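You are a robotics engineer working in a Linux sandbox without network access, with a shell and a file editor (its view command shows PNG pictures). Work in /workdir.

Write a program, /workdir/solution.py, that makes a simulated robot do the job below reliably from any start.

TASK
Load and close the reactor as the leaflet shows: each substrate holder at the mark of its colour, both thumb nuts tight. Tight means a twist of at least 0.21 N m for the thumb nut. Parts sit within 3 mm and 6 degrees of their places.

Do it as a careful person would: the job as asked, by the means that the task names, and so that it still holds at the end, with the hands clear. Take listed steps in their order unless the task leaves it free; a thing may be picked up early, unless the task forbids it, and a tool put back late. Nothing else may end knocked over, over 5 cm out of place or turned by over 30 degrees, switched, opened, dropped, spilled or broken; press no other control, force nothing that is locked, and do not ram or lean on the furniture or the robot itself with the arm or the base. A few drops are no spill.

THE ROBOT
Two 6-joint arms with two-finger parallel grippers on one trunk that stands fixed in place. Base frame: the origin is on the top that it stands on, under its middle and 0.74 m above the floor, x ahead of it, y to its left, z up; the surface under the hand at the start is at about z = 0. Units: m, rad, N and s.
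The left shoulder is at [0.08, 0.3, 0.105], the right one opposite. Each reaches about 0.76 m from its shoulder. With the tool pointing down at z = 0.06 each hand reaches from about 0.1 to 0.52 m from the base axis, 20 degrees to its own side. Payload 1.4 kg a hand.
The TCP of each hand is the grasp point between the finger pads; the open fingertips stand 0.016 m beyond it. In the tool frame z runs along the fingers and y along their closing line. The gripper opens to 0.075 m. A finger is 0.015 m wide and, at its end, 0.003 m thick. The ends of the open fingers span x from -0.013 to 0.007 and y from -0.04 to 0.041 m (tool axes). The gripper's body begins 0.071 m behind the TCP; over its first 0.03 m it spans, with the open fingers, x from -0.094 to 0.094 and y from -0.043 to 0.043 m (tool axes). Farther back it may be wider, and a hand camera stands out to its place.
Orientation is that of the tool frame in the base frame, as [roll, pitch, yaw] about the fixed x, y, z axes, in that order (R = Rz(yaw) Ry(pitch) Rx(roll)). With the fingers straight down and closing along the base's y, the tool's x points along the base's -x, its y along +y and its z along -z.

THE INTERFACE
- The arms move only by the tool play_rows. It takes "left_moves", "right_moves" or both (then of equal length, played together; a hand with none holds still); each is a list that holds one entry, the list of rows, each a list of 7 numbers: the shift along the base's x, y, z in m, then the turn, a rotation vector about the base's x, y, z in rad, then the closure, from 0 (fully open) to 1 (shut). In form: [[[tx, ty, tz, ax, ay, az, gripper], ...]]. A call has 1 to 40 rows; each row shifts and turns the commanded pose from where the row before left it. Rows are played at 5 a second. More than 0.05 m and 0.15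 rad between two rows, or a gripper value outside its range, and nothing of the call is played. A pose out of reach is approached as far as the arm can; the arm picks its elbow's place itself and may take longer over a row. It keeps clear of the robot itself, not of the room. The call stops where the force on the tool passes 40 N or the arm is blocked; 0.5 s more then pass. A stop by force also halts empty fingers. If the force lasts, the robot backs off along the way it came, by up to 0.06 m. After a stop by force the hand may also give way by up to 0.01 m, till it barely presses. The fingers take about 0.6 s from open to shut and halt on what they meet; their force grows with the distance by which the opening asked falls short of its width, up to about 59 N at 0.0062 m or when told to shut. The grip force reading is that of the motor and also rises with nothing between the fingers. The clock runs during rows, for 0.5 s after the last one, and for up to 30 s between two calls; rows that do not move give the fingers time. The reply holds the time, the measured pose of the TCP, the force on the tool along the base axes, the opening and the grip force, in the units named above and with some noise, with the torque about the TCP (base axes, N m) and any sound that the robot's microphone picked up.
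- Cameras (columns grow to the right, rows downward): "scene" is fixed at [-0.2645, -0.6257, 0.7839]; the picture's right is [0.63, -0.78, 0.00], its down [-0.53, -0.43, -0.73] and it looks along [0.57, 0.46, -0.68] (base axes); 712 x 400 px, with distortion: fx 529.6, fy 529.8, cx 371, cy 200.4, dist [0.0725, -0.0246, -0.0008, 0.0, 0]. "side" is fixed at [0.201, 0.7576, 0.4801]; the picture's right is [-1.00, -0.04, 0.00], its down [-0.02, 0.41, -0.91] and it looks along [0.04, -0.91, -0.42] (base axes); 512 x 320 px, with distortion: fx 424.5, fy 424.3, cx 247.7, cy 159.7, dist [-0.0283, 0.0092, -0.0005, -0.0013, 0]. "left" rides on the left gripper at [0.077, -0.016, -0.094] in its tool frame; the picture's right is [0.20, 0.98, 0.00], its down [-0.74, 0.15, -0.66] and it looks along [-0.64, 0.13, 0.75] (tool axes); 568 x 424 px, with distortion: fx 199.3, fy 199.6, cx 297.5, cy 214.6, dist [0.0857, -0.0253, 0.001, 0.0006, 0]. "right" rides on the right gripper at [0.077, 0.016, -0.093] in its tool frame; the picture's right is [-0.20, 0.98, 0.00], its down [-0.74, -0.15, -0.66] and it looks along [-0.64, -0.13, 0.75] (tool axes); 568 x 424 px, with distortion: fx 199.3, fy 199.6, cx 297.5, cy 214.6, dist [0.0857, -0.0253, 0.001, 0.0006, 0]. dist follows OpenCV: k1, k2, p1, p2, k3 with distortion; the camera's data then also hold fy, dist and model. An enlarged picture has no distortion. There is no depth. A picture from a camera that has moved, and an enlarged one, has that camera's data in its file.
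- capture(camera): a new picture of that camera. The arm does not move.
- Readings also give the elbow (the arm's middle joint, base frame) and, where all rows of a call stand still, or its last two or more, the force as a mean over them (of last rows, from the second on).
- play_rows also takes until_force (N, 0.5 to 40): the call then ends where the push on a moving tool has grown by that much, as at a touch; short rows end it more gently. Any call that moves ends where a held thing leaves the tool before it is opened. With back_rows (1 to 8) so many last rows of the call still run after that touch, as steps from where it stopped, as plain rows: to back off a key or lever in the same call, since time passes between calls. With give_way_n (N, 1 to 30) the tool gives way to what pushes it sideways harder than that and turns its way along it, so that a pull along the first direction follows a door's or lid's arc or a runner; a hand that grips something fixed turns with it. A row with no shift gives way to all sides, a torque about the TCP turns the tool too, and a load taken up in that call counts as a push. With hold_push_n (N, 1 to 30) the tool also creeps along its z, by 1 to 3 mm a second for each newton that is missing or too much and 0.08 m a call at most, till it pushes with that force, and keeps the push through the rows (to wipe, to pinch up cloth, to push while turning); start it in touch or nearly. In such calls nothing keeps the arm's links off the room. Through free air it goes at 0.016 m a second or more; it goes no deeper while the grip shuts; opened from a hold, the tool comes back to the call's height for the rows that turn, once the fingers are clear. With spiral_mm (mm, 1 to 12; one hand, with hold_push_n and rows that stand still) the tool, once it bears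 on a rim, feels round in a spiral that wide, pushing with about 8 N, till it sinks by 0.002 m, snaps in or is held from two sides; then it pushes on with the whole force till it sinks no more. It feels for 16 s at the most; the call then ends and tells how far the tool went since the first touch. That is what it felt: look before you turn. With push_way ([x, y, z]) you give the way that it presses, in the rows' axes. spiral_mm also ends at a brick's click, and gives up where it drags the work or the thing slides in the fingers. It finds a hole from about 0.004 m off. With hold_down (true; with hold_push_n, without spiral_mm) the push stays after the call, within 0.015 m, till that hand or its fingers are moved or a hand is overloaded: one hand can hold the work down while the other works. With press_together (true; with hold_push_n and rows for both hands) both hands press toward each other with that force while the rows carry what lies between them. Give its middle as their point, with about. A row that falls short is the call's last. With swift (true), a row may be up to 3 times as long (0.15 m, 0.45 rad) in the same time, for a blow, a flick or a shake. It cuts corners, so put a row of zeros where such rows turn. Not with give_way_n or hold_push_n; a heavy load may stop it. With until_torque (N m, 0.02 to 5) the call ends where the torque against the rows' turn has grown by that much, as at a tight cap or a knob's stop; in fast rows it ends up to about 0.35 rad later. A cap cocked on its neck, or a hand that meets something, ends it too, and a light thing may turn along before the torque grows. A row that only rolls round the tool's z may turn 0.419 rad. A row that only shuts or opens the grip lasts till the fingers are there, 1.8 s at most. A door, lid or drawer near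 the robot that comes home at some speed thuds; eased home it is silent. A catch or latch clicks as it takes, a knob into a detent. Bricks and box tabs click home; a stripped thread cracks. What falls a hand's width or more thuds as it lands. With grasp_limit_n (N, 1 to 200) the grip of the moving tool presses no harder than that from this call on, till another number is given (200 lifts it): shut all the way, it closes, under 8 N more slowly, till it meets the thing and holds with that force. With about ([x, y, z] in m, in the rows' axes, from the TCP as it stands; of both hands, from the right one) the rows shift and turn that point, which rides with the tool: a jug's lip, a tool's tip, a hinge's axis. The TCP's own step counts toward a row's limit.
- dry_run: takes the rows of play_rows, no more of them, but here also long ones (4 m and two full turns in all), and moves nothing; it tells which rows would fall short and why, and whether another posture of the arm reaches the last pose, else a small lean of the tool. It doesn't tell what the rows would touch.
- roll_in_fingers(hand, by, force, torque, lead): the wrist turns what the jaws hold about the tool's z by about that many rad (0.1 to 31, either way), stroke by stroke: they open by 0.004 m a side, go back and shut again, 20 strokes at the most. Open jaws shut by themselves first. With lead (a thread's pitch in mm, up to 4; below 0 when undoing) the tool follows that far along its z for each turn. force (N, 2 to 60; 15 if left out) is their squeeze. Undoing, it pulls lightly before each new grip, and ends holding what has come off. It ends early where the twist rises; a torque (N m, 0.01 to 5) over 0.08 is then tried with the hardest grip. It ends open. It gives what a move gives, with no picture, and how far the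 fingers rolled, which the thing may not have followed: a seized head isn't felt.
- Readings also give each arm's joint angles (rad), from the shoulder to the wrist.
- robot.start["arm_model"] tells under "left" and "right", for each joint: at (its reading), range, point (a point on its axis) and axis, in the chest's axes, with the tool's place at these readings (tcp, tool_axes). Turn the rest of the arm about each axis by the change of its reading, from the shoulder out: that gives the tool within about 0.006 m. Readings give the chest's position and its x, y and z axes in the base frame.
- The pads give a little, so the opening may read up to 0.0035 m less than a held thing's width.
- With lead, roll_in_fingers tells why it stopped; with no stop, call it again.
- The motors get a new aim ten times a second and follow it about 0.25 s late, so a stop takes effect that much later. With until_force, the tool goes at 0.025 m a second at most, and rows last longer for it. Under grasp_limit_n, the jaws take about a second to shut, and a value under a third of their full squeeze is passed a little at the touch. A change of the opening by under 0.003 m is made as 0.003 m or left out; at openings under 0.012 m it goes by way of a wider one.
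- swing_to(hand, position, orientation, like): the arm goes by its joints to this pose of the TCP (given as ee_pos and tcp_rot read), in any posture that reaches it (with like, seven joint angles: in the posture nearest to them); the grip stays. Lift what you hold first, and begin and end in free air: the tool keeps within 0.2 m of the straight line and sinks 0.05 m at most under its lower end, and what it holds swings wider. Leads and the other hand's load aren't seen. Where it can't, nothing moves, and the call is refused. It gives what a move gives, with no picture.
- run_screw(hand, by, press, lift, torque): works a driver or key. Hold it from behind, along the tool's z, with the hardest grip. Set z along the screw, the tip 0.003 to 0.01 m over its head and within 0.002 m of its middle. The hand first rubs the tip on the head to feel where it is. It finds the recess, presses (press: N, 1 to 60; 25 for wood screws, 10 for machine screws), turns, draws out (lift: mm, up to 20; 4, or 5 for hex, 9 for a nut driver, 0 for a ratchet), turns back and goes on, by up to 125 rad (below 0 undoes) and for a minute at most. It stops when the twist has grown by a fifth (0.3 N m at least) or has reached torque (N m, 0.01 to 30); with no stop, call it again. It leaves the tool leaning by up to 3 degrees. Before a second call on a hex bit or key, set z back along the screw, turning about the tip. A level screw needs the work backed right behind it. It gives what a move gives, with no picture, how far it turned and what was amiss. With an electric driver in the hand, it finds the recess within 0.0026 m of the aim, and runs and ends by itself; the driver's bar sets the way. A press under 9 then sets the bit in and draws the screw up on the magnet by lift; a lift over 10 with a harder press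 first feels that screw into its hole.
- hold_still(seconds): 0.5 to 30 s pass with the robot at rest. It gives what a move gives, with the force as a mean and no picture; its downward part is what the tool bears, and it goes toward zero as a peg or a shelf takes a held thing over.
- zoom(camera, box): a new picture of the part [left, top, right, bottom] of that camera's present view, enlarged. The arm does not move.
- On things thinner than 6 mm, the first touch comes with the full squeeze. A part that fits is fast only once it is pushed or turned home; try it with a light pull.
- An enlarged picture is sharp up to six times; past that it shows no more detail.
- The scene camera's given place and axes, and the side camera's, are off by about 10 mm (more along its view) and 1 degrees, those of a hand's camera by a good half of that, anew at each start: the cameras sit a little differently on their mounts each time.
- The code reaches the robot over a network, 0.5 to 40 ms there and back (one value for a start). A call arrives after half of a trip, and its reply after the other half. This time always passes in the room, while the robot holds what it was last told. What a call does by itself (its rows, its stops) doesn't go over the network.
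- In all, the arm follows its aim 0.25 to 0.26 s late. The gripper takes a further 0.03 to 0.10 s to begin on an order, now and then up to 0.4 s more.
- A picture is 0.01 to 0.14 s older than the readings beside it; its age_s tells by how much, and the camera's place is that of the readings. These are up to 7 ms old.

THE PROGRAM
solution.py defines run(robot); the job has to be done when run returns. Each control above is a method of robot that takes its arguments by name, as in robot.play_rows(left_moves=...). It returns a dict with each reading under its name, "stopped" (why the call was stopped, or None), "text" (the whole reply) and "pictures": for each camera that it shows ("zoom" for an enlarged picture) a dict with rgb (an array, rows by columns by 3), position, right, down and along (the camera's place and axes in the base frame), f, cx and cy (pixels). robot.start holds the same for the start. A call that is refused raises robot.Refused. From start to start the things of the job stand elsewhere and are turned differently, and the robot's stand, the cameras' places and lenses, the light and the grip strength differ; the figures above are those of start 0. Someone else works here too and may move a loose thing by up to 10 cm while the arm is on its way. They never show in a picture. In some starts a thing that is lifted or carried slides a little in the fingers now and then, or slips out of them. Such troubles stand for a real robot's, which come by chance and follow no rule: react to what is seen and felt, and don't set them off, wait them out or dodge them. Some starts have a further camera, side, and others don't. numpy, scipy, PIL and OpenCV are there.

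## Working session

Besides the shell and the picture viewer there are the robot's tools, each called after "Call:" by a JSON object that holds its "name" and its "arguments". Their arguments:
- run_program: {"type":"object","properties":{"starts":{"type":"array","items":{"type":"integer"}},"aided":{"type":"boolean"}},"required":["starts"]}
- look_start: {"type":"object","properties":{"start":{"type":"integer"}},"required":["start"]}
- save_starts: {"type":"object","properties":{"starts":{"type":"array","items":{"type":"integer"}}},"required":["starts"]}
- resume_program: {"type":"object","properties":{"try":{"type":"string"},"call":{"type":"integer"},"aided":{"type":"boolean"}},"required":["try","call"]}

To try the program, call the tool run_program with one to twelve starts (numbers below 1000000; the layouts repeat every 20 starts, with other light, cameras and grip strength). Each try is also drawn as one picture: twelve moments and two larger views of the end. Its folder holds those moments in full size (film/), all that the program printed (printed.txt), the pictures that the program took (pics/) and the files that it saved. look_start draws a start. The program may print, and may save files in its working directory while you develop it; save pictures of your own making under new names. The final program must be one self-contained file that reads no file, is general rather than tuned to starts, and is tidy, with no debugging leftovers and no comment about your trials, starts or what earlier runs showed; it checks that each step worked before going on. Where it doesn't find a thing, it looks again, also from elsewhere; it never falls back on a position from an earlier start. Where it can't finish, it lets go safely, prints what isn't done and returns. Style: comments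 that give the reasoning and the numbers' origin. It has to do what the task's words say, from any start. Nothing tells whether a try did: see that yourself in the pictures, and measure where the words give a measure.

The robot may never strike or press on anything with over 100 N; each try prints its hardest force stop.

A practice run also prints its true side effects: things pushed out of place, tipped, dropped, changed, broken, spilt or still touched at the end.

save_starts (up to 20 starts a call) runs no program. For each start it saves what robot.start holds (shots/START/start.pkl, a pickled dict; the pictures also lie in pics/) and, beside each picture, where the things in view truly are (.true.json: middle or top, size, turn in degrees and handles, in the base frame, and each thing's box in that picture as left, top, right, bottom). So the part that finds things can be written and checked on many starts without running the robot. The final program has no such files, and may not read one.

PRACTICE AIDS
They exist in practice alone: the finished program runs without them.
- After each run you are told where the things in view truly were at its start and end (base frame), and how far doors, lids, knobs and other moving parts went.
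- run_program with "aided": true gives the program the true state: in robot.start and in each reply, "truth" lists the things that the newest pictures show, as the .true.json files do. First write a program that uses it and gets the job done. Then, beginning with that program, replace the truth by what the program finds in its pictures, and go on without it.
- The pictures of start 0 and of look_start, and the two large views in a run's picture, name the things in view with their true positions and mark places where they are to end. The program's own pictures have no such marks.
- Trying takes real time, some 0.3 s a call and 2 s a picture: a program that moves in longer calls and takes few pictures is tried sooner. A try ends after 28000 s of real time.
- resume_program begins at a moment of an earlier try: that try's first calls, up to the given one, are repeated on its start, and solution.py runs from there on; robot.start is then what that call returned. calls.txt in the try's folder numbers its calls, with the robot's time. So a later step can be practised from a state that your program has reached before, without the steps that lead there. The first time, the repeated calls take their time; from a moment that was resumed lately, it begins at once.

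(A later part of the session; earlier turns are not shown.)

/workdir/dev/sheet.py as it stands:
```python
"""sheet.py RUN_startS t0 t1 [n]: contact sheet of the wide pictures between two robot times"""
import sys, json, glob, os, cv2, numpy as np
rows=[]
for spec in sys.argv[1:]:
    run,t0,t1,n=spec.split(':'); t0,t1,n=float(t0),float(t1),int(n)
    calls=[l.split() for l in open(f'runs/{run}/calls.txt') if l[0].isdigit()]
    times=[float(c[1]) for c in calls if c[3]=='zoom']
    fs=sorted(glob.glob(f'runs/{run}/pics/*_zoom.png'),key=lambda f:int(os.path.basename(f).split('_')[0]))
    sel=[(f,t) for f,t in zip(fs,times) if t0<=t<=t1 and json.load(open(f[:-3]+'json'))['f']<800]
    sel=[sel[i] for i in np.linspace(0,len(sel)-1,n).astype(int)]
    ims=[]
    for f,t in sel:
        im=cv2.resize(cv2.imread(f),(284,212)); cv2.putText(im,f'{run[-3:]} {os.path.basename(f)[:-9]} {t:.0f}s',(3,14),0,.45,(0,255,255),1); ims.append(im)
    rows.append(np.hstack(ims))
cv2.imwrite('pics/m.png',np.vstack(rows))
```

```bash
cd /workdir; md5sum solution.py runs/036_start161/solution.py runs/038_start208/solution.py; grep -c -E "DBG|open\(|pickle|truth" solution.py; grep -v "play_rows\|zoom" runs/038_start208/calls.txt; t=$(grep swing_to runs/038_start208/calls.txt | head -1 | awk '{print int($2)}'); python dev/sheet.py 038_start208:$((t-40)):$t:5 038_start208:$t:$((t+110)):5 038_start208:1560:1709:5
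```

```text
ef603a50f3b6b5f9590e1cd9f31d506a  solution.py
ef603a50f3b6b5f9590e1cd9f31d506a  runs/036_start161/solution.py
ef603a50f3b6b5f9590e1cd9f31d506a  runs/038_start208/solution.py
0
925 1458.3 s swing_to
929 1464.6 s swing_to
1002 1670.7 s swing_to
```

View /workdir/pics/m.png

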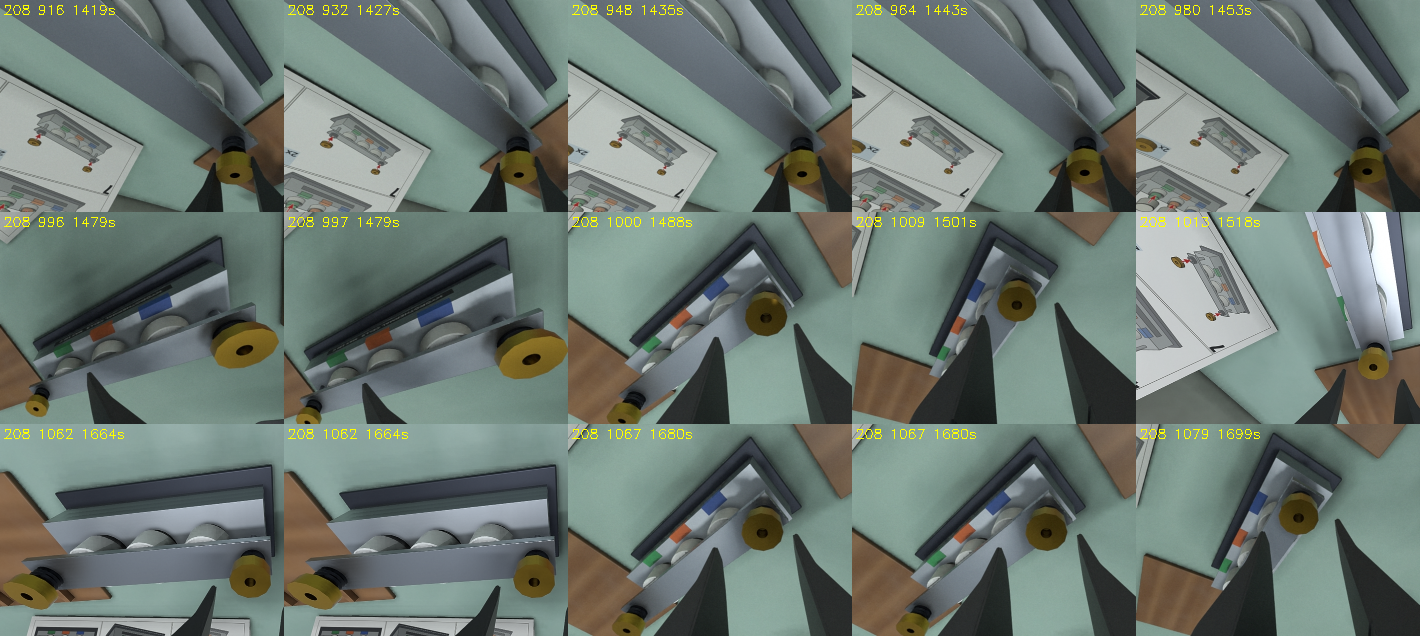

